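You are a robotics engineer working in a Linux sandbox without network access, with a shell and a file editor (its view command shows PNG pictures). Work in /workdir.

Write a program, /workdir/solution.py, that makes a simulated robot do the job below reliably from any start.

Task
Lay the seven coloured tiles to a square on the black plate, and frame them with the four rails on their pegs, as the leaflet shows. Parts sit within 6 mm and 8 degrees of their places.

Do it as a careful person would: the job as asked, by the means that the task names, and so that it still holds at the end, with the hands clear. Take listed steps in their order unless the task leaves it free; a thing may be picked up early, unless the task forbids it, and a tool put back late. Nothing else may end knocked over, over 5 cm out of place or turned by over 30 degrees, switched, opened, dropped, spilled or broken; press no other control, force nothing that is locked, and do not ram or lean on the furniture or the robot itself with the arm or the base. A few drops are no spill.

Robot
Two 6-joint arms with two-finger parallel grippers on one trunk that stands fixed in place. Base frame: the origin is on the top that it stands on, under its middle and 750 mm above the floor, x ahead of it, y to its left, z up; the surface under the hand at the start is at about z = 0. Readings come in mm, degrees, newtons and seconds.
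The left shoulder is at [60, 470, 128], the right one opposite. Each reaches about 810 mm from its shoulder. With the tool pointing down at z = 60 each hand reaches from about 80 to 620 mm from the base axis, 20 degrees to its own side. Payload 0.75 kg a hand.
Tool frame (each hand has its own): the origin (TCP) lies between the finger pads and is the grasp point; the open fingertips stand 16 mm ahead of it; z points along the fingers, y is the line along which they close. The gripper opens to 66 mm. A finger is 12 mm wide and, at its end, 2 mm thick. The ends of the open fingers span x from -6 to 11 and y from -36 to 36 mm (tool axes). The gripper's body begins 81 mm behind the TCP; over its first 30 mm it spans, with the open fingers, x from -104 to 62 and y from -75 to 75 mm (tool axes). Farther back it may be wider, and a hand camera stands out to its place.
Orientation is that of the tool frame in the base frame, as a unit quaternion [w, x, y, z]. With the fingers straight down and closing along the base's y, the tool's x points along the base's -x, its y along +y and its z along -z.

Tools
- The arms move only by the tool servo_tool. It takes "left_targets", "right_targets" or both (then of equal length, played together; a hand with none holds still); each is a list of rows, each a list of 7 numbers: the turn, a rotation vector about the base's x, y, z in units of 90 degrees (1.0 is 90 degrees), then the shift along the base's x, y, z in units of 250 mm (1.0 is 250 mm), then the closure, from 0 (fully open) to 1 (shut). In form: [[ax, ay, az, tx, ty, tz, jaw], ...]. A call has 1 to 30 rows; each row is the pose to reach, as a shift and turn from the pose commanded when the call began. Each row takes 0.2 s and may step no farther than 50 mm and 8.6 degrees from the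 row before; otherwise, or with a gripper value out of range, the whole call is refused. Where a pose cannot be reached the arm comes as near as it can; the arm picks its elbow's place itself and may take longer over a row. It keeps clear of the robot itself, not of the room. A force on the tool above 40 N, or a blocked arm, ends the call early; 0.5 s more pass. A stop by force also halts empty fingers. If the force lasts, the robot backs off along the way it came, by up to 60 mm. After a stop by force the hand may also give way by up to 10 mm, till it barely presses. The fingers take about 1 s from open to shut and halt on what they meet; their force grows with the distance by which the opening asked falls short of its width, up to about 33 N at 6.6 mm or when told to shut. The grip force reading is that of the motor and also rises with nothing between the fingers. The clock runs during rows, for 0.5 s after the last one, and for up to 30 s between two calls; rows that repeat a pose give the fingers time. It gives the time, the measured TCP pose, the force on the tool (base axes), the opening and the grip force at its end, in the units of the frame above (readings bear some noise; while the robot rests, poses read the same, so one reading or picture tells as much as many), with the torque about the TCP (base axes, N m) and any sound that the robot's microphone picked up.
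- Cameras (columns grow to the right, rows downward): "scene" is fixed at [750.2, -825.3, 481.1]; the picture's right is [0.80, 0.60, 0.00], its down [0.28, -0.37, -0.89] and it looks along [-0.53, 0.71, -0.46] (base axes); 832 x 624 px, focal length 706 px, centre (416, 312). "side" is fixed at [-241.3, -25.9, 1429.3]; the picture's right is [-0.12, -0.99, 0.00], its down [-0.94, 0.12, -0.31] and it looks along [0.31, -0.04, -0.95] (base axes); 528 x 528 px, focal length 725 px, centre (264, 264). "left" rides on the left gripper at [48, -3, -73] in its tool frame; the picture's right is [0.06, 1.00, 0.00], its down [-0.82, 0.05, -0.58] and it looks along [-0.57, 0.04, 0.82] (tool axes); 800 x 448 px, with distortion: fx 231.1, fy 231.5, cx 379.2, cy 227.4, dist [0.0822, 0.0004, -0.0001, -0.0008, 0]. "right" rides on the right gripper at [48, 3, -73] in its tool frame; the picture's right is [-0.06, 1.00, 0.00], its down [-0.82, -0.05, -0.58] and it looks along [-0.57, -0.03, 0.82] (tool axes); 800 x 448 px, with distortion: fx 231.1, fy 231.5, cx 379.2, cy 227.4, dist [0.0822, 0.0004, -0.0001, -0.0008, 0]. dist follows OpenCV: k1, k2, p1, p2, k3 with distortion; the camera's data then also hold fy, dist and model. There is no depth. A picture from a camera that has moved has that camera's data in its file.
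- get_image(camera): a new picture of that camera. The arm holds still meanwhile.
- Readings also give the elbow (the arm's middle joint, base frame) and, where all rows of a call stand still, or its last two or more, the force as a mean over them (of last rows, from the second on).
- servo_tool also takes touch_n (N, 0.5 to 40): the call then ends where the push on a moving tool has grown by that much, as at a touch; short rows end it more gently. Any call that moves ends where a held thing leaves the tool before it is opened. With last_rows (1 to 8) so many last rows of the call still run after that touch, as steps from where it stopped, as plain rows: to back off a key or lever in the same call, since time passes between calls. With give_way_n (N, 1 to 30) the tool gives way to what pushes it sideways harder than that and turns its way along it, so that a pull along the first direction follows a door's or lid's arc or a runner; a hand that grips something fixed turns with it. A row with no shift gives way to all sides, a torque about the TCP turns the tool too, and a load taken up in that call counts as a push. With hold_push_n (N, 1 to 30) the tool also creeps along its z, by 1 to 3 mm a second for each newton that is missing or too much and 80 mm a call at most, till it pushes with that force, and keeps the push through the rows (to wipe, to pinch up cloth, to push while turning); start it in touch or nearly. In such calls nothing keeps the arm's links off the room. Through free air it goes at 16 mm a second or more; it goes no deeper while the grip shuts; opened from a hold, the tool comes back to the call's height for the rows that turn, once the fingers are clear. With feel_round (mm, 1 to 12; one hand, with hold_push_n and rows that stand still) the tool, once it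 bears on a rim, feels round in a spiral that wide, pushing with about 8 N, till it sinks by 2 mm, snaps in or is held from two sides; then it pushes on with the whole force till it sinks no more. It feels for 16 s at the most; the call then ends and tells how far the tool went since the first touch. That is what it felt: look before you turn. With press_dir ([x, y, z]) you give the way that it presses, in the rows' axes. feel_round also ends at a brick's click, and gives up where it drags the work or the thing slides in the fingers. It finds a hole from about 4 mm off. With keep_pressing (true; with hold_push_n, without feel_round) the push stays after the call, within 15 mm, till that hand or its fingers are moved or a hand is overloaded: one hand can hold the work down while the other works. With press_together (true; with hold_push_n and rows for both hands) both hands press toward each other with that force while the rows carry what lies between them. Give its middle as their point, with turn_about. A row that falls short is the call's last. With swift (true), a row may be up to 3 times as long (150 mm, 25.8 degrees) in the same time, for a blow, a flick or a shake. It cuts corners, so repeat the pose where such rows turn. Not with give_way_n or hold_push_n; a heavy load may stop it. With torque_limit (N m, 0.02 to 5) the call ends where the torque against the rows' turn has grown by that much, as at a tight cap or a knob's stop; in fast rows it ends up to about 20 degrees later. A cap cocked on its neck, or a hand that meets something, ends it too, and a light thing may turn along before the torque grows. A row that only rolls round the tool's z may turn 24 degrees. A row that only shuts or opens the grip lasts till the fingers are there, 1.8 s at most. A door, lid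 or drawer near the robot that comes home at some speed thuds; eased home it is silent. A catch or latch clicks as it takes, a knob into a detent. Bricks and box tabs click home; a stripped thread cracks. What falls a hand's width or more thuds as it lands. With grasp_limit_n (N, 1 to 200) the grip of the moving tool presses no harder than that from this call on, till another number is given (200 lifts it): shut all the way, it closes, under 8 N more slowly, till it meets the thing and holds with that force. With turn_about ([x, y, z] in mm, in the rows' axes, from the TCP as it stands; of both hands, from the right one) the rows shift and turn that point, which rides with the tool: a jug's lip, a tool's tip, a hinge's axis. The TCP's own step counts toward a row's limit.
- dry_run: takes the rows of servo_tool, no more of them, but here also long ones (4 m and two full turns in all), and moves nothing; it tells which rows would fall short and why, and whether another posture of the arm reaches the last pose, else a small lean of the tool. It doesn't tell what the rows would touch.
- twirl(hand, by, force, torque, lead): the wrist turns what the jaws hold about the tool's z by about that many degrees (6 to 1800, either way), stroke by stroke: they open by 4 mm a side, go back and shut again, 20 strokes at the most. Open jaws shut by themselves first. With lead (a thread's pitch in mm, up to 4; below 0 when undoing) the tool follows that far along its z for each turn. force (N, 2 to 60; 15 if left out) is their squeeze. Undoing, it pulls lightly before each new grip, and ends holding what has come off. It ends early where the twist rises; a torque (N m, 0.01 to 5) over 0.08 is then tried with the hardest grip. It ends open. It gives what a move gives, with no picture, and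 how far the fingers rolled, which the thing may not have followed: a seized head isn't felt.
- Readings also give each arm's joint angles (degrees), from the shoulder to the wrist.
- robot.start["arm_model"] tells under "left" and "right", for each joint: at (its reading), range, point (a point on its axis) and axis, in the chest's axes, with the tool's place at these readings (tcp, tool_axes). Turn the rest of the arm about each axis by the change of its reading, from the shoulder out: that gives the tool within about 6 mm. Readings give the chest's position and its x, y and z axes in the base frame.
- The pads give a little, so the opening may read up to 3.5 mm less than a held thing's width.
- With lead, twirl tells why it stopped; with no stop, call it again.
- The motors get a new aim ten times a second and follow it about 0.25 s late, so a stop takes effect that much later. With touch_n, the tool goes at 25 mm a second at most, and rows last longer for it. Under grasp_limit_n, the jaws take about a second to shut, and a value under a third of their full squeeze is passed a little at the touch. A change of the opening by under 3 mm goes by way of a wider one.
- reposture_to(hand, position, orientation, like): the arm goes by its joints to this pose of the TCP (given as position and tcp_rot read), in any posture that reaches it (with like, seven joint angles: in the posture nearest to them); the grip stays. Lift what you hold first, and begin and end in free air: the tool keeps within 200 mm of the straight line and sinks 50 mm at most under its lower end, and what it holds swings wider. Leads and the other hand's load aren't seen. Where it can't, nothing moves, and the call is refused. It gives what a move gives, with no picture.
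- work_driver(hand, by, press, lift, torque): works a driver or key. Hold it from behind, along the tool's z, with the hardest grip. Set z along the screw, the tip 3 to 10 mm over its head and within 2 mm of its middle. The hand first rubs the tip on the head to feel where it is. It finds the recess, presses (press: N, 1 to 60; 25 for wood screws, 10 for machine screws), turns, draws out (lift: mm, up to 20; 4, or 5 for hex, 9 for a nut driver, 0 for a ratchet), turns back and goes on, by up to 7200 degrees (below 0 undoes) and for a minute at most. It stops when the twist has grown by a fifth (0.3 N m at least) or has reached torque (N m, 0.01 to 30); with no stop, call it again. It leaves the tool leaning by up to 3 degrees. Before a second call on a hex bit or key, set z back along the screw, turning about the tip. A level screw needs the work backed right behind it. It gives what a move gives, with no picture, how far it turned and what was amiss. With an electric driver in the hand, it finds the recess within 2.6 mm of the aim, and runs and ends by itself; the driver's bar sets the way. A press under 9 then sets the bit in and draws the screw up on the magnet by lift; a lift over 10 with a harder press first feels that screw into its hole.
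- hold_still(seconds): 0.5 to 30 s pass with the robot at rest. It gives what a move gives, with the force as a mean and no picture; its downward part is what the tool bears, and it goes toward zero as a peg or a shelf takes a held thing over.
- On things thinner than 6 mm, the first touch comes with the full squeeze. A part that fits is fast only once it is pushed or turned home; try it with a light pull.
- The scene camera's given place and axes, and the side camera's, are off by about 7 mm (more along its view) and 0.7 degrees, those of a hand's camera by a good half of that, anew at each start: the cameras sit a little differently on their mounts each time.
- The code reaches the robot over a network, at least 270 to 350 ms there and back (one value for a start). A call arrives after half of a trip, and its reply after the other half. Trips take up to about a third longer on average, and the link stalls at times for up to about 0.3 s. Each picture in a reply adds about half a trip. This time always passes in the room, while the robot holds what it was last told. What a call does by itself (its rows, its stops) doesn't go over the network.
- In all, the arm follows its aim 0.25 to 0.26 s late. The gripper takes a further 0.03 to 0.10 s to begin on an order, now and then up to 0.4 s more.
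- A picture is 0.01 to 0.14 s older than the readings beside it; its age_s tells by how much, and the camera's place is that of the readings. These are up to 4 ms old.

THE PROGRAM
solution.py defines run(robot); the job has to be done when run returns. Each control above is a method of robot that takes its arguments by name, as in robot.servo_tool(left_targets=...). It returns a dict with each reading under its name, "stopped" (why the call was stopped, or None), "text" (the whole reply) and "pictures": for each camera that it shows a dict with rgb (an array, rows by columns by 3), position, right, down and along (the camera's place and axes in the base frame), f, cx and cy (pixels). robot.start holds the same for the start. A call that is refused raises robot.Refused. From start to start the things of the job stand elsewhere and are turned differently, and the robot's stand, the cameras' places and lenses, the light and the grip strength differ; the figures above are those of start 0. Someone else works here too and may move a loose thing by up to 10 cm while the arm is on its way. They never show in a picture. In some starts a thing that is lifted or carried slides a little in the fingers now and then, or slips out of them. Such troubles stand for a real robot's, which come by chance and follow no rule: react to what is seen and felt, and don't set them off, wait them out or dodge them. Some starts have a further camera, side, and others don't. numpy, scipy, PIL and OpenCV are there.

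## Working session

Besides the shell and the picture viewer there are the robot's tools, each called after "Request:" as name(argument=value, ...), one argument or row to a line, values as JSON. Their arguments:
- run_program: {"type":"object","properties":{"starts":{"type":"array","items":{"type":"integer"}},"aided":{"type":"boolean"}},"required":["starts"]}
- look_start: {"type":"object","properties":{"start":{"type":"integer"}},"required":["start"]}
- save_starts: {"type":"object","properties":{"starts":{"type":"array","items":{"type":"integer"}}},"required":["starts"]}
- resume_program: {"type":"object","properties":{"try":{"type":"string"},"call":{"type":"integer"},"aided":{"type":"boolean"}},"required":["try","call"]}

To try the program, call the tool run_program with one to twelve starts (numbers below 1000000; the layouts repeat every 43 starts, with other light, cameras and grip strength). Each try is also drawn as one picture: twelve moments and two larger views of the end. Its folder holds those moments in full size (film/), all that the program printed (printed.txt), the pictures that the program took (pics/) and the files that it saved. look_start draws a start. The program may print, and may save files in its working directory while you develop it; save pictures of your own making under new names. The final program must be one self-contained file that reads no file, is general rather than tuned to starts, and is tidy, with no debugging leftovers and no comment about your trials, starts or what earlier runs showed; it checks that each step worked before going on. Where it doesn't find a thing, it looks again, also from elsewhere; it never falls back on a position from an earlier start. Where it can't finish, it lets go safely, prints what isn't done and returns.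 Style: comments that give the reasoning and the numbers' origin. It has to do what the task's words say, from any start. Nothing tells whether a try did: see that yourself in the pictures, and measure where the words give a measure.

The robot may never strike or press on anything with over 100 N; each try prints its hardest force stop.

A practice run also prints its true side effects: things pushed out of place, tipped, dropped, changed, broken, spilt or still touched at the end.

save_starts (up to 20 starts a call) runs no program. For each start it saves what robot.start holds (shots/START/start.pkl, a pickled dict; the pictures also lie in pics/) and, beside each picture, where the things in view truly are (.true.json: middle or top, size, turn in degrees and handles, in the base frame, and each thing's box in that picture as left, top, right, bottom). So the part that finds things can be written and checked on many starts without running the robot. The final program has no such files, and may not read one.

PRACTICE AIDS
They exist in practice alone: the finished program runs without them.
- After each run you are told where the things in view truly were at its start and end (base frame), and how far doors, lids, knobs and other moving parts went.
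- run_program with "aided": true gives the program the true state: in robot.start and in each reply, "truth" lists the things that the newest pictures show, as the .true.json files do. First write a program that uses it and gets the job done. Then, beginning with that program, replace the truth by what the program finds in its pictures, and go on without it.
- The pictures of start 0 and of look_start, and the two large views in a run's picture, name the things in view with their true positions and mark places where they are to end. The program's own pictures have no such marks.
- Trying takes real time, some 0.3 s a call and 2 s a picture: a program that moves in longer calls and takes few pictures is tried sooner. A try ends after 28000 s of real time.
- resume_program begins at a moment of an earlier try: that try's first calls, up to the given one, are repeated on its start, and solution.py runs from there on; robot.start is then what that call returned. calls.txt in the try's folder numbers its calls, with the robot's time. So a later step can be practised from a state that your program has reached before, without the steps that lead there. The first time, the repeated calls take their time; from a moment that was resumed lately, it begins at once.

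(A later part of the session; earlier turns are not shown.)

```bash
cd /workdir; ls runs | tail -15; cat runs/045_start267/notes.txt | tail -80
```

```text
042_start228
043_start228
044_start248
045_start258
045_start262
045_start267
045_start270
045_start272
045_start273
045_start278
045_start285
045_start286
045_start289
045_start295
045_start297
[268]   laid pink [ 0.85  1.83  0.06 -0.08] 0.93
[270] move left [293.55  19.62 105.  ] 180.0 1 miss [ 0.87  1.68 -1.75] None
[271]   plate [278.6   19.74] [ 0.   -0.   -0.12 -0.04 -0.01  0.  ] 151 173
[271]   laid pink [ 0.45  1.92  0.01 -0.08] 0.97
[271]   measure rail [286.83 -53.72  14.16] -0.71 tilt 0.01 0.66 0.24 [0.66 0.69 0.1  0.66]
[271]   measure rail [352.19  28.28  14.7 ] 89.31 tilt 0.05 0.96 0.13 [0.96 0.99]
[271]   measure pink [321.98  21.16  14.68] -0.74 tilt 0.07 0.94 0.18 [0.94 0.97]
[271]   inspected rail [-0.05  0.04  0.16 -0.07] 0.01 False
[271]   inspected rail [ 0.09  0.26  0.7  -0.06] 0.05 False
[271]   inspected pink [ 0.7   1.9   0.68 -0.11] 0.07 False
[271] KEPT
[273] move left [364.29 267.08  85.  ] 0.0 1 miss [ 1.29 -0.53  3.1 ] None
[274]   measure blue [469.69 267.33   0.08] -74.13 tilt 0.01 0.6 0.72 [0.6  0.37 0.6 ]
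[274] TROUBLE no hand can take the blue tile 
[277] move left [263.6   19.74 105.  ] 0.0 1 miss [-3.53 -0.23 -4.73] None
[278]   plate [277.92  21.58] [ 0.    0.   -0.26  0.04 -0.01  0.  ] 162 192
[278]   laid pink [ 0.96  1.92  0.01 -0.07] 0.95
[280] move left [293.6   19.74 105.  ] 180.0 1 miss [2.92 0.1  1.98] None
[281]   plate [278.28  19.58] [ 0.    0.    0.07 -0.04 -0.02  0.  ] 166 194
[281]   laid pink [ 0.41  1.92  0.01 -0.07] 0.97
[281]   measure rail [286.58 -53.77  14.38] -0.74 tilt 0.02 0.67 0.23 [0.67 0.7  0.11 0.67]
[281]   measure rail [351.87  28.07  14.69] 89.34 tilt 0.05 0.95 0.13 [0.96 0.98]
[281]   measure pink [321.69  20.99  14.81] -0.73 tilt 0.03 0.95 0.18 [0.95 0.98]
[281]   inspected rail [ 0.05  0.15  0.38 -0.08] 0.02 False
[281]   inspected rail [ 0.08  0.24  0.69 -0.  ] 0.05 False
[281]   inspected pink [ 0.72  1.91  0.81 -0.07] 0.03 False
[281] KEPT
[283] move left [364.29 267.08  85.  ] 0.0 1 miss [-0.05  0.55  2.47] None
[284]   measure blue [469.86 267.44   0.06] -74.2 tilt 0.01 0.63 0.72 [0.63 0.39 0.63]
[284] TROUBLE no hand can take the blue tile 
[287] move left [263.28  19.58 105.  ] 0.0 1 miss [-6.28 -1.54 -1.37] None
[288]   plate [278.28  19.58] [-0.43  1.91 -0.43  0.05  0.    0.06] 158 196
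[288]   laid pink [ 0.95  1.99  0.01 -0.08] 0.95
[290] move left [293.28  19.58 105.  ] 180.0 1 miss [ 6.83  0.53 -1.6 ] None
[291]   plate [278.29  19.69] [ 0.    0.   -0.01 -0.06 -0.04 -0.  ] 174 198
[291]   laid pink [ 0.44  1.9   0.01 -0.06] 0.95
[291]   measure rail [286.64 -53.58  14.55] -0.69 tilt 0.04 0.65 0.23 [0.64 0.68 0.09 0.64]
[291]   measure rail [351.86  28.1   14.82] 89.31 tilt 0.03 0.9 0.13 [0.9  0.93 0.3  0.9 ]
[291]   measure pink [321.72  21.11  14.76] -0.74 tilt 0.03 0.93 0.18 [0.93 0.96]
[291]   inspected rail [ 0.11  0.23  0.55 -0.02] 0.04 False
[291]   inspected rail [ 0.06  0.18  0.82 -0.01] 0.03 False
[291]   inspected pink [ 0.74  1.93  0.76 -0.07] 0.03 False
[291] KEPT
[293] move left [364.29 267.08  85.  ] 0.0 1 miss [-0.2   2.52  1.53] None
[294]   measure blue [469.92 267.54   0.1 ] -74.19 tilt 0.02 0.6 0.73 [0.6  0.34 0.6 ]
[294] TROUBLE no hand can take the blue tile 
[297] move left [263.29  19.69 105.  ] 0.0 1 miss [-3.74 -1.08 -1.53] None
[298]   plate [278.29  19.69] [-0.35  1.82 -0.16  0.03 -0.    0.09] 162 193
[298]   laid pink [ 0.98  1.99  0.01 -0.07] 0.95
[300] move left [293.29  19.69 105.  ] 180.0 1 miss [ 3.64 -0.91 -0.51] None
[301]   plate [278.29  19.69] [-0.17  0.11 -0.05 -0.05 -0.03  0.03] 164 191
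[301]   laid pink [ 0.43  1.92  0.01 -0.08] 0.97
[301]   measure rail [286.64 -53.67  14.39] -0.76 tilt 0.02 0.64 0.23 [0.64 0.67 0.08 0.64]
[301]   measure rail [351.88  28.1   14.81] 89.32 tilt 0.04 0.91 0.13 [0.9  0.94]
[301]   measure pink [321.73  21.11  14.83] -0.76 tilt 0.03 0.95 0.18 [0.95 0.98]
[301]   inspected rail [ 0.11  0.15  0.39 -0.08] 0.02 False
[301]   inspected rail [ 0.08  0.18  0.81 -0.01] 0.04 False
[301]   inspected pink [ 0.75  1.94  0.83 -0.09] 0.03 False
[301] KEPT
[303] move left [364.29 267.08  85.  ] 0.0 1 miss [-0.31  1.61  1.06] None
[304]   measure blue [469.95 267.5    0.16] -74.17 tilt 0.02 0.58 0.74 [0.58 0.34 0.58]
[304] TROUBLE no hand can take the blue tile 
[307] move left [263.29  19.69 105.  ] 0.0 1 miss [-3.62 -0.3  -1.44] None
[308]   plate [278.29  19.69] [-0.25  2.02 -0.19  0.07  0.    0.07] 158 194
[308]   laid pink [ 0.98  2.    0.01 -0.03] 0.95
[310] move left [293.29  19.69 105.  ] 180.0 1 miss [ 2.63 -0.65 -1.16] None
[311]   plate [278.33  19.83] [-0.    0.   -0.18 -0.04 -0.03  0.  ] 158 179
[311]   laid pink [ 0.47  1.92  0.01 -0.09] 0.97
[311]   measure rail [286.68 -53.48  14.41] -0.69 tilt 0.02 0.64 0.24 [0.64 0.67 0.09 0.64]
[311]   measure rail [351.9   28.36  14.8 ] 89.3 tilt 0.01 0.97 0.13 [0.97 0.97]
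[311]   measure pink [321.79  21.29  14.79] -0.72 tilt 0.03 0.95 0.18 [0.95 0.98]
[311]   inspected rail [ 0.07  0.18  0.41 -0.05] 0.02 False
[311]   inspected rail [ 0.07  0.25  0.8  -0.06] 0.01 False
[311]   inspected pink [ 0.77  1.94  0.79 -0.08] 0.03 False
[311] KEPT
[313] move left [364.29 267.08  85.  ] 0.0 1 miss [-0.33 -0.02  1.47] None
[314]   measure blue [469.85 267.66   0.11] -74.21 tilt 0.01 0.6 0.74 [0.6  0.37 0.6 ]
[314] TROUBLE no hand can take the blue tile 
[317] move left [270. 440. 210.] -45.0 1 miss [ 0.84  1.52 -0.19] None
[317] real 965.51 cpu 108.44
```

```bash
cd /workdir; cat src/p7_reach.py
```

```text
# ------------------------------------------------------- room for the hand

TRAVEL_HEIGHT = 62.0        # of the fingertips: over every part and switch, yet a short fall for a part that slips
POLE = Body(ring(36, 8), 1500, np.eye(4))


def cheapest(ways):
    """The ways that are possible at all, in the order of their cost, which each has in first place."""
    return sorted((way for way in ways if way[0] < np.inf), key=lambda way: way[0])


def rim_points(x0, x1, half, z):
    corners = box(x0, x1, -half, half)
    k = np.arange(0, 1, 0.1)[:, None, None]
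    return at_height((corners + k * (np.roll(corners, -1, axis=0) - corners)).reshape(-1, 2), z)


# The open fingers, and the gripper's body as the task gives it, in the hand frame.
HAND_HULL = np.vstack([rim_points(-5, 5, 35, 0), rim_points(-25, 15, 58, -50), rim_points(-104, 62, 75, -97),
                       rim_points(-104, 62, 75, -127), rim_points(-115, 62, 75, -170), rim_points(-45, 45, 45, -230)])
# What of it comes nearest to the arm's own foot, and how far from the shoulder's axis dry_run wants that kept.
NEAR_FOOT = ((rim_points(-45, 45, 75, -110), 84), (rim_points(-7, 7, 46, -58), 131))


def finger_room(T, gaps, bodies, shifts=np.zeros(2), sides=(-1, 1)):
    """Least distance of the fingers from low things, while the opening is anywhere between the two gaps."""
    room = np.full(shifts.shape[:-1], 20.0)
    for side in sides:
        def section(h):
            outline = box(-TIP_HALF - 0.36 * h, TIP_HALF + 0.2 * h, gaps[0] / 2, gaps[1] / 2 + finger_thickness(h))
            return apply(T, at_height(outline * (1, side), -h))
        tip = section(0)
        for body in bodies:
            depth = body.top - tip[:, 2].min()
            if depth > -3 and norm(body.T[:2, 3] - T[:2, 3]) < 220:
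                beside = gap_between(hull(np.vstack([tip, section(max(depth, 0))])), body.footprint, shifts)
                # Passing over a thing is as good as passing beside it, with a smaller margin.
                room = np.minimum(room, np.maximum(beside, -3 * depth if depth < 0 else -np.inf))
    return room


def finger_thickness(height):
    return 1.6 + 0.45 * height


class Grasp:
    """A way to hold a part, with the hand's pose in the part's frame once the fingers have closed.

    Before that it stands at approach, and each finger has play to spare. cost rates it for taking the
    part, clumsiness for laying it; where that is infinite, it only gets a part out of an awkward spot.
    """

    def __init__(self, hand, approach, width, play, cost, clumsiness=np.inf):
        self.hand, self.approach, self.width, self.cost, self.clumsiness = hand, approach, width, cost, clumsiness
        self.opening = min(OPEN, width + 2 * play)

    def aligned(self, grip):
        """The nearest pose in the hand that flat pads allow: slid along them, or turned between them."""
        return twist(twist_of(grip @ self.hand) * (1, 0, 1, 0, 1, 0)) @ inv(self.hand)

    def doubt(self, slide, swing):
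        """Covariance of the held part's pose, in its own axes, if it may have slid and swung so far."""
        R, p = self.hand[:3, :3], self.hand[:3, 3]
        change = np.block([[R, np.cross(p, R.T).T], [np.zeros((3, 3)), R]])
        return change @ np.diag([slide, 0.5, slide, 0.5 * DEG, swing * DEG, 0.6 * DEG]) ** 2 @ change.T


def grasps_of(part):
    """Across the longest side and through the centre of area: a triangle's tip meets the other pad."""
    lengths = norm(np.roll(part.outline, -1, axis=0) - part.outline, axis=1)
    across = normals(part.outline)[lengths > lengths.max() - 1][:max(1, part.folds // 2)]
    slides = {"rail": (0, 20, -20, 40, -40), "green": (0, 9, -9), "red": (0, 7, -7)}.get(part.name, (0,))
    grasps = []
    for n, slide, pitch in product(np.vstack([across, -across]), slides, (0, 12, -12, 25, -25)):
        extent = part.corners[:, :2] @ n
        along, width = np.array([n[1], -n[0]]), np.ptp(extent)
        if part.is_rail:
            # The tips stay above the tiles beside it. Off its middle or at a slant, a rail is hard to aim.
            place, height, clumsiness = slide, 7.0, (slide / 20) ** 2 + 1.5 * (pitch / 12) ** 2
        elif pitch:
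            # Only the lower corner of a slanted fingertip gets beside a tile: that goes low and to the middle.
            place, height, clumsiness = slide + 0.12 * pitch, 0.6, np.inf
        else:
            place, height, clumsiness = slide, 1.8, 0.0
        middle = n * (extent.max() + extent.min()) / 2 + place * along
        hand = hand_pose((*middle, height + TIP_HALF * abs(np.sin(pitch * DEG))),
                         np.arctan2(along[1], along[0]), pitch * DEG)
        cost = abs(slide) / 20 + abs(pitch) / 8
        grasps += [Grasp(hand, hand, width, play, cost + extra, clumsiness) for play, extra in ((5.5, 0), (2.2, 1.5))]
        for sign in (1, -1):
            # Off-centre, one finger first draws the part toward the other; askew, they turn it.
            shift = min(15, (OPEN - width) / 2 - 4)
            if shift > 5:
                grasps.append(Grasp(hand, hand @ flat(0, sign * shift), width, shift + 4, cost + 2))
            if part.is_rail:
                grasps.append(Grasp(hand, part.rolled(np.eye(4), sign * 20 * DEG) @ hand, width, 8, cost + 1))
                upright = part.rolled(np.eye(4), sign * np.pi / 2) @ raised(hand, 2)
                grasps.append(Grasp(upright, upright, RAIL_HEIGHT, 6, cost))
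            elif width < 60:
                askew = pose(rot_z(sign * 11 * DEG) @ hand[:3, :3], hand[:3, 3])
                grasps.append(Grasp(hand, askew, width, 6.5, cost + 3))
        if not part.is_rail:
            grasps.append(Grasp(raised(hand, 1.2), raised(hand, 1.2), width, 4, cost + 2))
    return grasps


class Planner:
    """Chooses poses and paths that the arms reach without meeting the leaflet, the trunk or themselves."""

    def __init__(self, scene):
        self.scene = scene

    def clearance(self, arm, T, load=np.zeros((0, 3))):
        """Distance of the hand, its load and the forearm from the leaflet and the trunk."""
        wrist = apply(T, (0, 0, -WRIST_TO_TCP - TCP_TO_TIP))
        forearm = wrist + np.outer((50, 100, 150), unit(arm.shoulder - wrist))
        points = apply(T, np.vstack([HAND_HULL, load]))
        return min(min(body.beyond(points).max(axis=1).min(), body.beyond(forearm).max(axis=1).min() - 45)
                   for body in (POLE, self.scene.leaflet) if body.T is not None)

    def cost(self, arm, T, grace=0):
        """How ill the pose suits the arm, with room to come down on it; infinite where it cannot.

        grace (mm or degrees) lets a chosen pose stand when a closer look has shifted it a little.
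        """
        if T[2, 2] > -0.69 or norm(T[:2, 3] - arm.shoulder[:2]) > 690 or not arm.reaches(raised(T, 55 - 10 * grace)):
            return np.inf
        q = arm.joints_for(T)
        spare = np.minimum(q - JOINT_LOW, JOINT_HIGH - q) / DEG
        clearance = self.clearance(arm, T)
        foot = min(norm((apply(T, rim) - arm.shoulder)[:, :2], axis=1).min() - least for rim, least in NEAR_FOOT)
        if min(spare.min() - 4, clearance - 7, foot, apply(T, HAND_HULL[80:])[:, 2].min() - 28) < -grace:
            return np.inf
        return 3 * ramp(spare[2], 30, 5) + ramp(spare[5], 40, 4) + 4 * ramp(clearance, 35, 5) \
            + 5 * ramp(foot, 28, 0) + 5 * ramp(abs(T[2, 1]), 0.15, 0.7)

    def route(self, arm, A, B, load):
        """Corners of the shortest clear way from A to B, round the leaflet and the trunk."""
        def brought(T, x, y, swing):
            """T at another place: turned as before, or swung along with the arm, which spares the wrist."""
            place = np.array([x, y, T[2, 3]])
            return pose(rot_z(swing * (arm.bearing(place) - arm.bearing(T[:3, 3]))) @ T[:3, :3], place)

        def upright(T):
            return hand_pose(T[:3, 3], yaw_of(T @ DOWN))

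        # A leaning hand swings its wrist about as it turns, which may be out of reach.
        ways = [[B], [upright(A), B], [upright(B), B], [upright(A), upright(B), B]]
        for x, swing in product((180, 240, 300, 360), (0, 1)):
            out, back = (brought(T, x, T[1, 3], swing) for T in (A, B))
            ways += [[brought(T, x, (A[1, 3] + B[1, 3]) / 2, swing), B] for T in (A, B)]
            ways += [[out, B], [back, B], [out, back, B]]
        ways.sort(key=lambda way: sum(norm(a[:3, 3] - b[:3, 3]) + 20 for a, b in zip([A] + way, way)))

        def margins(T):
            """From the leaflet and the trunk, from the arm's own foot, and from its full stretch."""
            return np.array([self.clearance(arm, T, load), norm(T[:2, 3] - arm.shoulder[:2]) - 190,
                             30 + 10 * (arm.joints_for(T)[2] - JOINT_LOW[2]) / DEG])

        # On the way, no margin may get smaller than 30 mm, or than it is at either end.
        wanted = np.min([np.full(3, 30), margins(A), margins(B)], axis=0) - 2
        least = []
        for way in ways:
            least.append(np.min([margins(T) for a, b in zip([A] + way, way) for T in arm.line(a, b, 20)], axis=0))
            if np.all(least[-1] >= wanted):
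                return way
        best = np.min(least - wanted, axis=1).argmax()
        note("route", least[best], wanted)
        if np.any(least[best] < np.minimum(wanted, 5) - 2):
            raise Trouble(f"no clear way for the {arm.name} hand")
        return ways[best]
```

```bash
cd /workdir; cat src/pa_fetch.py; cat dev/v.py dev/show.py
```

```text
# ------------------------------------------------------------ fetching parts

def tightness(room):
    """The cost of leaving the fingers only so much room; they land within a millimetre or so."""
    return 24 * ramp(room, 2.5, -3.5) ** 2


class Fetcher(Eyes):
    """Getting a part into a hand that can lay it, by way of a free place if need be."""

    def ways_to_take(self, part, but=()):
        """(cost, arm, grasp) for taking the part where it lies, if the things in but were gone."""
        ways = []
        for grasp in part.grasps:
            costs = cheapest((self.planner.cost(arm, part.T @ grasp.approach), arm) for arm in self.arms)
            if costs:
                fingers = at_height(box(-12, 10, -1, 1) * (1, grasp.opening / 2 + 10), 0)
                risk = 20 * self.scene.strange(apply(part.T @ grasp.approach, fingers))
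                risk += tightness(self.room_for(part, grasp, but))
                ways += [(cost + grasp.cost + risk, arm, grasp) for cost, arm in costs]
        return cheapest(ways)

    def direct_ways(self, part, ways, goal):
        """(cost, arm, grasp, end) for those ways that also reach the goal; goal and end are in the plate frame."""
        return cheapest((cost + self.laying_cost(arm, grasp, self.scene.plate.T @ end), arm, grasp, end)
                        for cost, arm, grasp in ways if grasp.clumsiness < np.inf for end in part.alike(goal))

    def laying_cost(self, arm, grasp, T):
        return grasp.clumsiness + self.planner.cost(arm, T @ grasp.hand)

    def takers(self, part, goal):
        """(cost, arm, grasp) of the ways that suit each arm best for laying the part, wherever it comes from."""
        return [way for arm in self.arms
                for way in cheapest((grasp.cost + self.laying_cost(arm, grasp, self.scene.plate.T @ end), arm, grasp)
                                    for grasp in part.grasps if grasp.cost + grasp.clumsiness < 6
                                    for end in part.alike(goal))[:4]]

    def effort(self, part, but=()):
        return min((way[0] for way in self.ways_to_take(part, but)), default=np.inf)

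    def in_the_way(self, part):
        """A loose part that has to go first: it lies on this one, on the plate, or where the fingers must go."""
        scene = self.scene
        loose = [other for other in scene.loose() if other is not part]
        for other in loose:
            if other in scene.lying_on(part):
                return self.in_the_way(other) or other
        effort = self.effort(part)
        for other in loose:
            if not scene.lying_on(other):
                if other.middle[2] > PLATE_TOP and gap_between(other.footprint, scene.plate.footprint) < -12:
                    return other
                if effort > 4 and gap_between(other.footprint, part.footprint) < 20 \
                        and self.effort(other) + 2 < effort > self.effort(part, [other]) + 4:
                    return other
        return None

    def find_all(self):
        """Find the missing parts: near where they were, also on edge or under another part, else anywhere."""
        scene = self.scene
        for part in scene.missing():
            for point, height in ((part.last, 130), (None, 85)):
                point = part.hint if point is None else point
                if part.T is None and point is not None:
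                    self.look_round(point, height)
        for part in scene.missing():
            if part.T is None and part.last is not None:
                shots = self.look_round(part.last, 110, 4)
                on_edge = scene.spot_on_edge(part, shots) if part.T is None and not part.is_rail else None
                covering = [other for other in scene.loose() if outside(part.last, other.footprint) < 12]
                if on_edge is not None:
                    self.knock_over(on_edge)
                    self.look_round(on_edge[:3, 3], 110)
                elif part.T is None and covering:
                    self.relocate(max(covering, key=lambda other: other.middle[2]), 9)
                    self.look_round(part.last, 110)
        if scene.missing():
            self.search_all_over()
        if scene.missing():
            raise Trouble(f"{scene.missing()[0]} is nowhere to be seen")

    def clear_laid(self):
        """Take away what has fallen onto the laid parts or close beside them."""
        scene = self.scene
        for _ in range(8):
            near = [part for part in scene.loose() if part.middle[2] > PLATE_TOP
                    and any(other.laid and gap_between(part.footprint, other.footprint) < 15 for other in scene.parts)]
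            if not near:
                break
            self.relocate(max(near, key=lambda part: part.middle[2] - self.effort(part) / 5), 9)
            self.inspect()

    def fetch(self, part, goal):
        """Take the part so that it can be laid at the goal. Returns the arm, and which like pose suits it."""
        if tilt_of(part.T) > 2 * DEG or self.effort(part) > 4 or self.scene.lying_on(part):
            self.examine(part.middle, 85)
        for detours in range(7):
            limit = 7 + 2 * detours         # a grasp that costs more is only the last choice
            other = self.in_the_way(part)
            if other:
                self.relocate(other, limit)
                continue
            if part.flipped:
                self.turn_over(part)
                continue
            ways = [way for way in self.ways_to_take(part) if way[0] < limit]
            detour = min([way[0] for way in self.takers(part, goal)] + [20]) + 4 + 3 * detours
            for cost, arm, grasp, end in self.direct_ways(part, ways, goal)[:12]:
                if cost < ways[0][0] + detour and self.allowed(arm, part.T @ grasp.approach) \
                        and self.allowed(arm, self.scene.plate.T @ end @ grasp.hand):
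                    note("fetch", part.name, arm.name, float(cost), float(grasp.cost))
                    self.pick(arm, part, grasp)
                    return arm, end
            self.relocate(part, limit)
        raise Trouble(f"no hand can bring {part} to its place")

    def relocate(self, part, limit):
        """Move the part to a free place, from which one of the hands can bring it home."""
        cost, arm, grasp = next((way for way in self.ways_to_take(part)[:40]
                                 if self.allowed(way[1], part.T @ way[2].approach)), (np.inf, None, None))
        if cost > limit and self.draw_out(part, cost + 2):
            return
        if arm is None:
            raise Trouble(f"no hand can take {part}")
        T = self.free_place(arm, part, grasp.hand)
        note("relocate", part.name, arm.name, float(cost), float(grasp.cost), "to", T[:3, 3], yaw_of(T) / DEG)
        self.pick(arm, part, grasp)
        self.set_down(arm, T)

    def rakes(self, part, heading):
        """(cost, fork, gap) for setting the fingertips down behind the part; fork counts from under its middle."""
        forward, left, _ = rot_z(heading).T
        last = min(apply(part.T, at_height(part.outline, 0)) - part.middle, key=forward.dot)
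        # Parted fingers steady the part. Shut ones fit into a narrow gap, but have to meet a side or a corner squarely.
        square = min(part.normals @ part.T[:3, :3].T @ forward) < -np.cos(20 * DEG) or abs(last @ left) < 1
        kinds = [(FORK, 0), (FORK, 180)] + [(0.0, 90), (0.0, 270)] * int(square)
        for (gap, turned), pitch in product(kinds, (0, 12, -12, 25, -25, 38, -38)):
            height = max(apply(part.T, part.corners)[:, 2].min(), 0) + 0.8 + TIP_HALF * abs(np.sin(pitch * DEG))
            over = hand_pose((0, 0, height), heading + turned * DEG, pitch * DEG)
            shifts = -np.outer(np.arange(200), forward)
            room = finger_room(moved(over, part.middle * (1, 1, 0)), (gap, gap), [part], shifts[:, :2])
            yield abs(pitch) / 25 + 2 * (gap == 0), moved(over, shifts[np.argmax(room > RAKE_PLAY)]), gap

    def prospect(self, part, T):
        """How hard the part would be to take if it lay within some 5 mm of T; failing all, how near a foot it is."""
        best = 20 + 10 * ramp(min(norm(T[:2, 3] - arm.shoulder[:2]) for arm in self.arms), 200, 120)
        others = self.scene.low_things(part)
        for grasp, arm in product(sorted(part.grasps, key=lambda grasp: grasp.cost), self.arms):
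            hand = T @ grasp.hand
            if grasp.cost < min(best, 0.1 + tilt_of(hand) / (8 * DEG)):       # the plain ones at each slant will do
                cost = grasp.cost + self.planner.cost(arm, hand, -5)
                if cost < best:
                    cost += tightness(finger_room(hand, (grasp.width, grasp.opening), others) - 2)
                best = cost if cost < best and self.allowed(arm, hand) else best
        return best

    def draw_out(self, part, limit):
        """Rake a part that the fingers cannot get round toward where they can, if that costs less than the limit."""
        cost, others, centre = self.planner.cost, self.scene.low_things(part), part.middle * (1, 1, 0)
        inward, ways = part.middle - apply(part.T, at_height(part.outline, 0)), []
        for heading in np.r_[np.arange(0, 360, 15) * DEG, np.arctan2(inward[:, 1], inward[:, 0])]:
            rakes = list(self.rakes(part, heading))
            for length in (12, 22, 32, 45, 70, 100):
                shift = length * rot_z(heading)[:, 0]
                if not self.scene.can_slide(part, shift):
                    continue
                ends, steps = (centre, centre + shift), np.outer(np.linspace(0, 1, 9), shift[:2])
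                # Before shut fingers a part soon swings aside, so those strokes are short.
                clear = cheapest((bother + max(cost(arm, moved(fork, place)) for place in ends), arm, fork, gap)
                                 for (bother, fork, gap), arm in product(rakes, self.arms) if (gap or length < 50)
                                 and finger_room(moved(fork, centre), (gap, gap), others, steps).min() > 2)
                if clear and clear[0][0] < limit:
                    then = self.prospect(part, moved(part.T, shift)) + abs(length - 35) / 70
                    ways += [(effort + then, arm, fork, gap, shift) for effort, arm, fork, gap in clear[:4]]
        for effort, arm, fork, gap, shift in cheapest(ways)[:40]:
            if effort < limit and self.allowed(arm, moved(fork, centre)):
                note("rake", part.name, arm.name, float(effort), tilt_of(fork) / DEG, fork[:3, 3], gap, shift)
                self.rake(arm, part, fork, gap, shift)
                self.find_all()
                return True
        return False

    def turn_over(self, part):
        """Take a tile that lies on its face at a slant of 25 degrees, swing it up by 100, and let it topple."""
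        scene = self.scene
        arm, grasp = next(((arm, grasp) for cost, arm, grasp in self.ways_to_take(part) if cost < 8
                           and grasp.hand[2, 0] > 0.4 and self.allowed(arm, part.T @ grasp.approach)), (None, None))
        if arm is None:
            return self.relocate(part, 9)
        room = scene.room(scene.low_things(part)).clip(0, 100)      # it may bounce by 50 mm
        places = cheapest((abs(norm(T[:2, 3] - arm.shoulder[:2]) - 400) / 5 - room[scene.grid.index(T[:3, 3])], T)
                          for yaw in np.arange(0, 360, 30) * DEG for T in scene.free_places(part, yaw)[::3])
        for _, T in places:
            # The tile is 96 mm long and falls toward the hand, whose body stays 30 mm above what is known to be low.
            above, drop = (T @ hand_pose((0, 40, z), np.pi / 2, pitch * DEG) for z, pitch in ((130, 0), (65, 75)))
            way, body = arm.line(above, drop, 15), apply(drop, HAND_HULL)
            if self.planner.cost(arm, above) < 2 and scene.strange(body[body[:, 2] < 100]) < 0.03 \
                    and all(arm.reaches(X) and self.planner.clearance(arm, X) > 30 for X in way) \
                    and arm.would_reach([above], way[1::2]):
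                note("turn over", arm.name, drop[:3, 3], yaw_of(above @ DOWN) / DEG, arm.joints_for(drop) / DEG)
                self.pick(arm, part, grasp)
                self.travel(arm, above)
                arm.go(drop, step=15)
                arm.set_gap(OPEN)
                self.held = self.grasp = None
                part.lose(T[:3, 3])
                arm.go(above, step=15)
                return self.find_all()
        raise Trouble(f"there is no room to turn {part} over")

    def free_place(self, arm, part, hand):
        """Where this arm best leaves the part; hand is the hand's pose in the part's frame."""
        cost, home = self.planner.cost, self.scene.plate.T @ part.home
        takers = self.takers(part, part.home)

        def stretch(arm, T):
            return 4 * ramp(abs(norm(T[:2, 3] - arm.shoulder[:2]) - 380), 90, 220)

        def remoteness(T):
            return 4 * ramp(norm(T[:2, 3]), 170, 100) + norm(T[:2, 3] - home[:2, 3]) / 200

        def onward(T):
            return min([20] + [last + cost(taker, T @ grasp.hand) for last, taker, grasp in takers])

        places = [T for yaw in np.arange(0, 360, 30) * DEG for T in self.scene.free_places(part, yaw)]
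        places.sort(key=lambda T: remoteness(T) + stretch(arm, T)
                    + min((last + stretch(taker, T) for last, taker, _ in takers), default=0))
        # A rail that was taken on its side is leaned past its tipping point (34 degrees), and then falls flat.
        rolls = (50 * DEG, -50 * DEG) if tilt_of(hand) > 60 * DEG else (0,)
        rated = cheapest((remoteness(T) + onward(T) + cost(arm, rest @ hand), rest) for T in places[:400]
                         for rest in (part.resting(T, T[2, 3], roll) for roll in rolls))
        for _, T in rated[:20]:
            if self.allowed(arm, T @ hand):
                return T
        raise Trouble(f"there is no free place for {part}")
from d0 import *
import lib
exec(open('dev/x5.py').read())
def state(run,call=None):
    K=pickle.load(open(f'runs/{run}/keep.pkl','rb'))['states']
    c=max(k for k in K if call is None or k<=call) if call is None or min(K)<=call else min(K)
    return restore(K[c],None)
def vshot(L,job,i): return shot(L,{a.name:a for a in job.arms},i)
def crop(sh,draws,c,half=110,k=2):
    im=cv2.resize(sh.rgb,None,fx=k,fy=k,interpolation=cv2.INTER_CUBIC)
    for p,T in draws: draw(im,sh,p,T,k=k)
    cs,_=cv2.findContours(cv2.resize(sh.clear,None,fx=k,fy=k),cv2.RETR_LIST,cv2.CHAIN_APPROX_NONE);cv2.drawContours(im,cs,-1,(0,255,255),1)
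    return cv2.getRectSubPix(im,(2*half*k,2*half*k),(c[0]*k,c[1]*k))
# usage: show.py run i j k ...  (call numbers of pictures; negative = from the end)
from u import *
L=log(sys.argv[1]);P=[i for i,e in enumerate(L) if e[0]=='get_image']
idx=[P[int(a)] if int(a)<0 else min(P,key=lambda p:abs(p-int(a))) for a in sys.argv[2:]];print(idx)
sheet([pic(L[i])['rgb'][:330,130:630] for i in idx],min(3,len(idx)),1)
```

```bash
cd /workdir; cat src/pb_job.py; grep -n "blue\|leaflet" runs/045_start267/notes.txt | head -30; cat runs/045_start267/calls.txt | sed -n 268,276p
```

```text
# ------------------------------------------------------------------- the job

SNUG = (1.0, -1.0)      # pushed into the first two rails' corner, the square lies that far (away, left) off centre
# Until the last tile is in, each waits this far from its place, so that the next one
# finds a gap of 2 mm or more on every side. The pegs leave 5.4 mm for that.
WAITING = {"pink": (1.0, 3.2), "blue": SNUG, "yellow": (-0.4, 2.6), "orange": (-1.8, -0.2),
           "red": (-4.0, 0.2), "purple": (-3.6, 3.6), "green": (-1.2, 1.2)}
LETTING_GO = 1.5        # each finger's way on release; for less, the jaws would first open wider
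FAULTS = (Trouble, ValueError, cv2.error)       # a fit to a useless picture may fail in the last two ways


class Job(Fetcher):

    def hand_for(self, T):
        """The hand's pose that has the held part at T of the plate frame."""
        return self.holding(self.scene.plate.T @ T)

    def open_side(self, rail):
        """The way in which the rail gets away from the rails that it would touch in its place."""
        away = np.zeros(3)
        for other in self.scene.rails:
            along, across, _ = apply(inv(rail.home), other.home[:3, 3])
            if other.laid and across < 100:
                away += (1, 0, 0) if along < 0 else (0, -1, 0)
        return (self.scene.plate.T @ rail.home)[:3, :3] @ away

    def lay_rail(self, rail):
        arm, end = self.fetch(rail, rail.home)
        entry = PEG_TOP - PLATE_TOP + 0.5
        # A rail clears its neighbours by half a millimetre and meets them before it meets the pegs.
        # So it comes in at a slant; once it is beside them, they only guide it.
        slant = 0.45 * self.open_side(rail)
        self.hover(arm, self.hand_for(end))
        # The pegs' bevels catch an error of a millimetre. Feeling round would drag the loose plate
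        # along, so a miss is tried anew: as measured at first, then a little to each side.
        stuck = 0
        for shift in np.vstack([np.zeros((3, 2)), ring(0.9, 4), ring(1.5, 5)]):
            if stuck > 2:
                raise Trouble("a rail stops halfway down its pegs")
            arm.land(self.hand_for(raised(end, entry + 13)), 1.0, slant)
            self.look(arm)
            seat = self.hand_for(moved(end, (*shift, 0)))
            self.rehearse(arm, raised(seat, entry), 8, slant)
            miss = arm.land(raised(seat, entry), 0.0, slant)
            note("  entry", shift, miss, arm.force)
            if norm(miss[:2]) > 1.4 or miss[2] > 2.8:
                continue
            # Only a rail that has begun to sink is pressed further: on a peg's head it would swing in the fingers.
            for height, reached in ((3.0, 6.0), (-2.0, 2.5)):
                arm.go(raised(seat, height), step=2.0, trust=0.0)
                note("  seat", height, arm.hand[:3, 3] - seat[:3, 3], arm.force)
                if arm.hand[2, 3] - seat[2, 3] > reached:
                    stuck += height < 0
                    break
            else:
                self.look(arm)
                note("  seated", self.offset(rail), tilt_of(inv(self.scene.plate.T) @ rail.T) / DEG)
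                if self.in_place(rail):
                    self.release(arm, 4)
                    rail.T, rail.laid = self.scene.plate.T @ end, True
                    return
        raise Trouble("a rail does not go onto its pegs")

    def mounted(self, home):
        return any(rail.laid and np.allclose(rail.home, home) for rail in self.scene.rails)

    def mount_rail(self, home):
        """Lay the handiest loose rail at this place."""
        loose = [rail for rail in self.scene.rails if not rail.laid]
        for rail in loose:
            rail.home = home

        def effort(rail):
            direct = self.direct_ways(rail, self.ways_to_take(rail), home)
            return min([self.effort(rail) + 8] + [way[0] for way in direct]) + 20 * len(self.scene.lying_on(rail))

        self.lay_rail(min(loose, key=effort))
        self.inspect()
        keep(self)

    def staging(self, part, goal):
        """The pose nearest to the goal at which there is room to let go of the held tile; both in the plate frame."""
        scene, width = self.scene, self.grasp.width
        others = scene.low_things(part, scene.plate, scene.board)
        goal = scene.plate.T @ goal
        shifts = Grid(-14, 14.1, -14, 14.1, 0.25).points
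        outline = hull(apply(goal, part.corners))
        room = np.min([gap_between(outline, body.footprint, shifts) for body in others], axis=0)
        tips = apply(inv(self.grip), at_height(box(-TIP_HALF, TIP_HALF, -width / 2, width / 2), 0))[:, 2].min()
        ways = []
        # Lower is gentler. Where it is tight, the fingertips stay above the tiles, or above the pegs as well.
        for least in (1.5, TILE_HEIGHT + 1.7, PEG_TOP - PLATE_TOP + 1.5):
            height = max(1.2, least - tips)
            hand = raised(goal, height) @ inv(self.grip)
            fingers = finger_room(hand, (width, width + 2 * LETTING_GO), others, shifts)
            cost = 0.05 * norm(shifts, axis=-1) + 0.05 * height + 60 * ramp(np.minimum(room, fingers), 2.5, -7.5) ** 2
            i = np.unravel_index(cost.argmin(), cost.shape)
            ways.append((cost[i], moved(goal, (*shifts[i], height))))
            note("  staging", float(height), shifts[i], "room", float(room[i]), float(fingers[i]), float(cost[i]))
        return inv(scene.plate.T) @ cheapest(ways)[0][1]

    def lay_tile(self, part):
        scene = self.scene
        # Pink is pushed at a slant, so it starts as far to the left as it has to stay off the rail.
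        shift = (-8.0, 11.5) if part.name == "pink" else WAITING[part.name]
        arm, end = self.fetch(part, moved(part.home, (*shift, 0)))
        others, width = scene.low_things(part, scene.plate, scene.board), self.grasp.width
        self.hover(arm, self.hand_for(end))
        for attempt in range(6):
            arm.land(raised(self.hand_for(self.staging(part, end)), 16), 1.0)
            self.look(arm)
            T = self.hand_for(self.staging(part, end))
            self.rehearse(arm, T, 12)
            miss = arm.land(T, 0.0)
            self.feel(arm)
            part.T = arm.hand @ self.grip
            room = min(gap_between(part.footprint, body.footprint) for body in others)
            fingers = finger_room(arm.hand, (width, width + 2 * LETTING_GO), others)
            note("  land", miss, "room", float(room), float(fingers), self.offset(part), "force", arm.force)
            if norm(miss[:2]) < 2.5 and miss[2] < 2 and min(room, fingers) > 0.9 - 0.2 * attempt:
                self.release(arm, LETTING_GO)
                part.T, part.laid = part.resting(part.T, PLATE_TOP, 0), True
                return self.inspect()
        raise Trouble(f"{part} does not come down clear of its neighbours")

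    def pushes(self, goals, tolerance):
        """(part, goal, side) for each push that would bring a tile nearer to its goal, the longest first.

        Those from the near side go ahead: else purple wedges red against blue, and red's tip swings out.
        Before all, a side that rides on a neighbour is pushed by 3 mm or more, so that it drops off.
        """
        found = []
        for part, shift in goals.items():
            place = self.place_of(part)
            goal = min(part.alike(moved(part.home, (*shift, 0))), key=lambda T: abs(yaw_of(inv(T) @ place)))
            for i, n in enumerate(part.normals[:-2]):
                ends = at_height(part.outline[[i, (i + 1) % len(part.outline)]], 0)
                out = apply(inv(goal) @ place, 0.85 * ends + 0.15 * ends[::-1]) @ n - part.offsets[i]
                if not self.lies_flat(part) and apply(place, ends)[:, 2].min() > PLATE_TOP + 3.5:
                    found.append((-100, part, goal @ flat(*n[:2] * min(out.mean() - 3, 0)), i))
                elif out.max() > tolerance and out.mean() > 0:
                    aim = goal if shift == SNUG else self.way_point(part, goal, n)
                    found.append((2.5 * goal[0, :3] @ n - out.max(), part, aim, i))
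        return [way[1:] for way in cheapest(found)]

    def way_point(self, part, goal, n):
        """Where to push the side with the normal n, so that one more push on another side reaches the goal.

        Pushes at an obtuse angle partly undo each other: the first goes that much farther, if there is room.
        """
        error = (inv(goal) @ self.place_of(part))[:2, 3]
        others = self.scene.low_things(part, self.scene.plate, self.scene.board)
        for m in part.normals[:-2]:
            if -0.9 < m @ n < -0.1:
                first, second = np.linalg.solve(np.c_[n, m][:2], error)
                T = goal @ flat(*second * m[:2])
                there = hull(apply(self.scene.plate.T @ T, part.corners))
                if 0 < first < 24 and second > 0 and min(gap_between(there, body.footprint) for body in others) > 1:
                    return T
        return goal

    def nudge(self, part, goal, i, beyond):
        """Push side i of the tile to where it belongs, and that much beyond. False if no finger fits in."""
        scene = self.scene
        error = inv(goal) @ self.place_of(part)
        n, height = part.normals[i], 2.6
        along = np.cross((0, 0, 1), n)
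        ends = at_height(part.outline[[i, (i + 1) % len(part.outline)]], 0) @ along
        direction = -goal[:3, :3] @ n
        # A push through the middle squares the tile up. If it is too short for that, the end that stands out
        # is pushed: the farther off the middle, the more the tile turns (its radius of gyration is about 18 mm).
        askew = yaw_of(error)
        best = -np.sign(askew) * min(18 ** 2 * abs(askew) / max(error[:3, 3] @ n, 0.3), 30)
        others = scene.low_things(part, scene.plate, scene.board)
        ways = []
        for slide, flip in product(np.arange(-36, 37, 1.5), (0, np.pi)):
            if ends[0] + 7 < slide < ends[1] - 7:
                point = n * part.offsets[i] + slide * along
                x, y = np.array([along, n]) @ apply(error, point) - (slide, part.offsets[i])
                out = y + x * np.tan(askew) + max(TIP_HALF * abs(np.tan(askew)) - 0.5, 0)
                back = out + 3.0 + finger_thickness(TILE_HEIGHT - height)
                lift = 0 if self.lies_flat(part) else max(apply(error, point)[2], 0)     # it may ride on a neighbour
                tip = goal @ hand_pose(point + back * n + (0, 0, height + lift), np.arctan2(along[1], along[0]) + flip)
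                gap, front, T = 2 * (out + 3.0 + beyond), int(np.sign(tip[:3, 1] @ direction)), scene.plate.T @ tip
                # The pushing finger may meet other tiles at the very end of its way, and move them too.
                room = min(finger_room(T, (0, gap + 2), others, sides=(-front,)),
                           finger_room(T, (0, gap - 2 * beyond - 3), others, sides=(front,)))
                cost = abs(slide - best) / 4 + ramp(room, 3, 1)
                ways += [(cost + self.planner.cost(arm, T) + (arm is not self.active)
                          + abs(yaw_of(inv(T) @ arm.hand)) / 4, arm, tip, lift) for arm in self.arms if room > 1.2]
        if not cheapest(ways):
            return False

        def stroke(hand):
            T = inv(goal) @ hand
            return 2 * (T[:3, 3] @ n - part.offsets[i] - finger_thickness(TILE_HEIGHT + lift - T[2, 3]) + beyond)

        _, arm, tip, lift = cheapest(ways)[0]
        note("nudge", part.name, i, arm.name, float(cheapest(ways)[0][0]), float(beyond), "at", float((inv(goal) @ tip)[:3, 3] @ along), "from", self.offset(part))
        self.push(arm, tip, stroke)
        part.T = moved(part.T, scene.plate.T[:3, :3] @ direction * max(error[:3, 3] @ n, 0))
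        return True

    def tidy(self, goals, tolerance, rounds):
        """Slide laid tiles to their goals. Where they end against the rails, they are pushed firmly."""
        done = []
        for _ in range(rounds):
            for part, goal, i in self.pushes(goals, tolerance):
                firm, again = goals[part] == SNUG and self.lies_flat(part), done.count((part, i))
                if again < 2 and self.nudge(part, goal, i, 1.2 * firm + 0.6 * again):
                    done.append((part, i))
                    self.inspect()
                    break
            else:
                break
        for part, shift in goals.items():
            x, y, _, yaw = self.offset(part)
            if not self.lies_flat(part) or norm(np.subtract((x, y), shift)) > 7 or abs(yaw) > 10:
                part.laid = False
                raise Trouble(f"{part} cannot be slid into its place")

    def overhang(self, home):
        """How far the tiles reach into a rail's place."""
        return RAIL_HALF[1] - min(apply(inv(home) @ self.place_of(part), part.corners)[:, 1].min()
                                  for part in self.scene.tiles.values())

    def build(self):
        """The leaflet's steps in order; what is done already is passed over."""
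        scene, goals = self.scene, {}
        self.find_all()
        self.inspect()
        self.clear_laid()
        for home in RAIL_HOMES[:2]:
            if not self.mounted(home):
                self.mount_rail(home)
        for name, part in scene.tiles.items():
            if not part.laid:
                self.tidy(goals, 1.3, 6)
                keep(self)
                self.lay_tile(part)
                keep(self)
            goals[part] = WAITING[name]
            if name == "blue":
                goals[scene.tiles["pink"]] = SNUG
        for home in RAIL_HOMES[2:]:
            if not self.mounted(home):
                wide = any(self.overhang(place) > -0.4 for place in RAIL_HOMES if not self.mounted(place))
                self.tidy(dict.fromkeys(goals, SNUG), 0.8 if wide else 4, 12)
                note("overhang", [round(float(self.overhang(h)), 2) for h in RAIL_HOMES])
                keep(self)
                if self.overhang(home) > 0.6:       # the play of the rail's holes
                    raise Trouble("the tiles do not close up enough for the last rails")
                self.mount_rail(home)

    def not_done(self):
        """The parts that are not within the task's 6 mm and 8 degrees."""
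        parts = self.scene.parts
        # Seven flat tiles have only 1.2 mm of play in the closed frame, whose shade blurs their outer edges.
        if all(part.laid and self.lies_flat(part) for part in parts):
            return []
        return [part for part in parts
                if not (part.laid and norm(self.offset(part)[:3]) < 6 and abs(self.offset(part)[3]) < 8)]

    def recover(self):
        """Get the hand up and empty after a step that went wrong; its grasp is less liked from now on."""
        arm = self.active
        if self.grasp:
            self.grasp.cost += 1.5
        if arm:
            arm.rise(max(TRAVEL_HEIGHT - arm.hand[2, 3], 12))
            if self.held:
                self.look(arm)
                self.set_down(arm, self.free_place(arm, self.held, inv(self.grip)))
            arm.set_gap(OPEN)
        self.grasp = None

    def let_go(self):
        """The last resort: lower what is held until it touches, and leave it there."""
        arm = self.active
        if self.held:
            arm.go(raised(arm.hand, -arm.hand[2, 3]), step=10, touch_n=10)
            self.release(arm, 5)

    def work(self, refused):
        """Go on after each trouble from where things then stand, until one and the same keeps coming back."""
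        troubles = []
        while len(troubles) < 30 and max(map(troubles.count, troubles), default=0) < 6:
            try:
                if troubles:
                    self.recover()
                if self.scene.anchor is None:
                    self.get_to_know()
                self.build()
                break
            except (*FAULTS, refused) as trouble:
                print(f"Looking again, since {trouble}.")
                note("TROUBLE", trouble, "" if isinstance(trouble, Trouble) else __import__("traceback").format_exc())
                troubles.append(str(trouble))

    def get_clear(self, refused):
        """End with empty hands, out of the way."""
        for step in (self.recover, self.let_go, self.park):
            try:
                step()
            except (*FAULTS, refused) as trouble:
                print(f"While getting clear: {trouble}.")


def run(robot):
    job = Job(robot)
    try:
        job.work(robot.Refused)
    finally:
        job.get_clear(robot.Refused)
    missing = job.not_done()
    print("Not in place: " + ", ".join(map(str, missing)) + "." if missing else "The square is laid and framed.")
43:[54] leaflet [174.6  77.4  -0. ] 1224.7
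47:[54]   measure blue [435.81 274.03   1.03] 154.93 tilt 0.14 0.69 0.31 [0.69 0.42 0.67]
48:[54] spot blue 0.63 4 False 0.55 [435.81 274.02   3.53] 0.14
205:[179]   measure blue [437.48 275.35   1.03] 155.25 tilt 0.08 1.0 0.39 [1.]
207:[179]   measure blue [436.26 273.21   1.01] 155.18 tilt 0.04 1.0 0.25 [1.]
209:[179] rake blue left 20.98 0.0 [-46.     0.     1.77] 20.0 [12.  0.  0.]
211:[181]   measure blue [436.45 273.82   0.8 ] 155.15 tilt 0.02 1.0 0.21 [1.]
220:[190]   measure blue [444.94 273.75   1.14] 153.56 tilt 0.04 0.84 0.24 [0.84 0.6  0.57 0.83]
221:[190] spot blue 0.65 11 False 0.57 [444.94 273.75   3.64] 0.04
222:[190] rake blue left 21.19 12.0 [-45.     0.     2.96] 20.0 [12.  0.  0.]
224:[192]   measure blue [444.5  275.12   0.95] 153.89 tilt 0.02 1.0 0.2 [1.]
230:[202]   measure blue [451.89 275.05   2.95] 150.84 tilt 0.12 0.65 0.24 [0.65 0.55 0.55 0.65]
231:[202] spot blue 0.6 11 False 0.52 [451.89 275.05   5.45] 0.12
232:[202] rake blue left 21.97 25.0 [-43.     0.     5.73] 20.0 [12.  0.  0.]
234:[204]   measure blue [451.99 277.13   1.08] 151.25 tilt 0.05 1.0 0.21 [1.]
241:[215]   measure blue [457.87 273.77   2.71] 150.77 tilt 0.1 0.63 0.24 [0.63 0.54 0.54 0.63]
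242:[215] spot blue 0.54 11 False 0.45 [457.88 273.77   5.21] 0.1
243:[215] rake blue left 22.69 25.0 [-43.     0.     5.51] 20.0 [12.  0.  0.]
245:[217]   measure blue [457.53 276.09   0.99] 151.17 tilt 0.04 1.0 0.2 [1.]
252:[228]   measure blue [466.94 271.23   2.6 ] 150.66 tilt 0.09 0.64 0.24 [0.64 0.54 0.54 0.64]
253:[228] spot blue 0.45 11 False 0.38 [466.95 271.23   5.1 ] 0.09
254:[228] rake blue left 23.77 25.0 [-43.     0.     5.41] 20.0 [12.  0.  0.]
256:[231]   measure blue [467.17 274.99   1.61] 151.14 tilt 0.15 1.0 0.44 [1.]
262:[240]   measure blue [468.62 263.67   2.66] -74.67 tilt 0.08 0.46 0.34 [0.46 0.34 0.34 0.45]
263:[240]   measure blue [468.62 263.67   2.66] -74.67 tilt 0.08 0.46 0.34 [0.46 0.34 0.34 0.45]
265:[243]   measure blue [461.55 264.74  23.94] 151.05 tilt 0.17 0.57 2.54 [0.27 0.01 0.31 0.27]
266:[243] spot blue 0.51 29 False 0.38 [461.56 264.73  26.44] 0.17
267:[243] rake blue left 21.78 12.0 [-44.     0.    25.67] 20.0 [12.  0.  0.]
269:[246]   measure blue [475.89 271.09   0.95] 150.64 tilt 0.0 1.0 0.22 [ 0.24 -0.02  0.2   1.  ]
280:[264]   measure blue [469.28 267.08   0.42] -74.24 tilt 0.04 0.51 0.41 [0.51 0.33 0.32 0.51]
268 651.8 s get_image
269 657.2 s servo_tool
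270 659.2 s servo_tool
271 659.6 s get_image
272 665.3 s servo_tool
273 667.4 s servo_tool
274 667.7 s get_image
275 672.9 s servo_tool
276 673.9 s servo_tool
```

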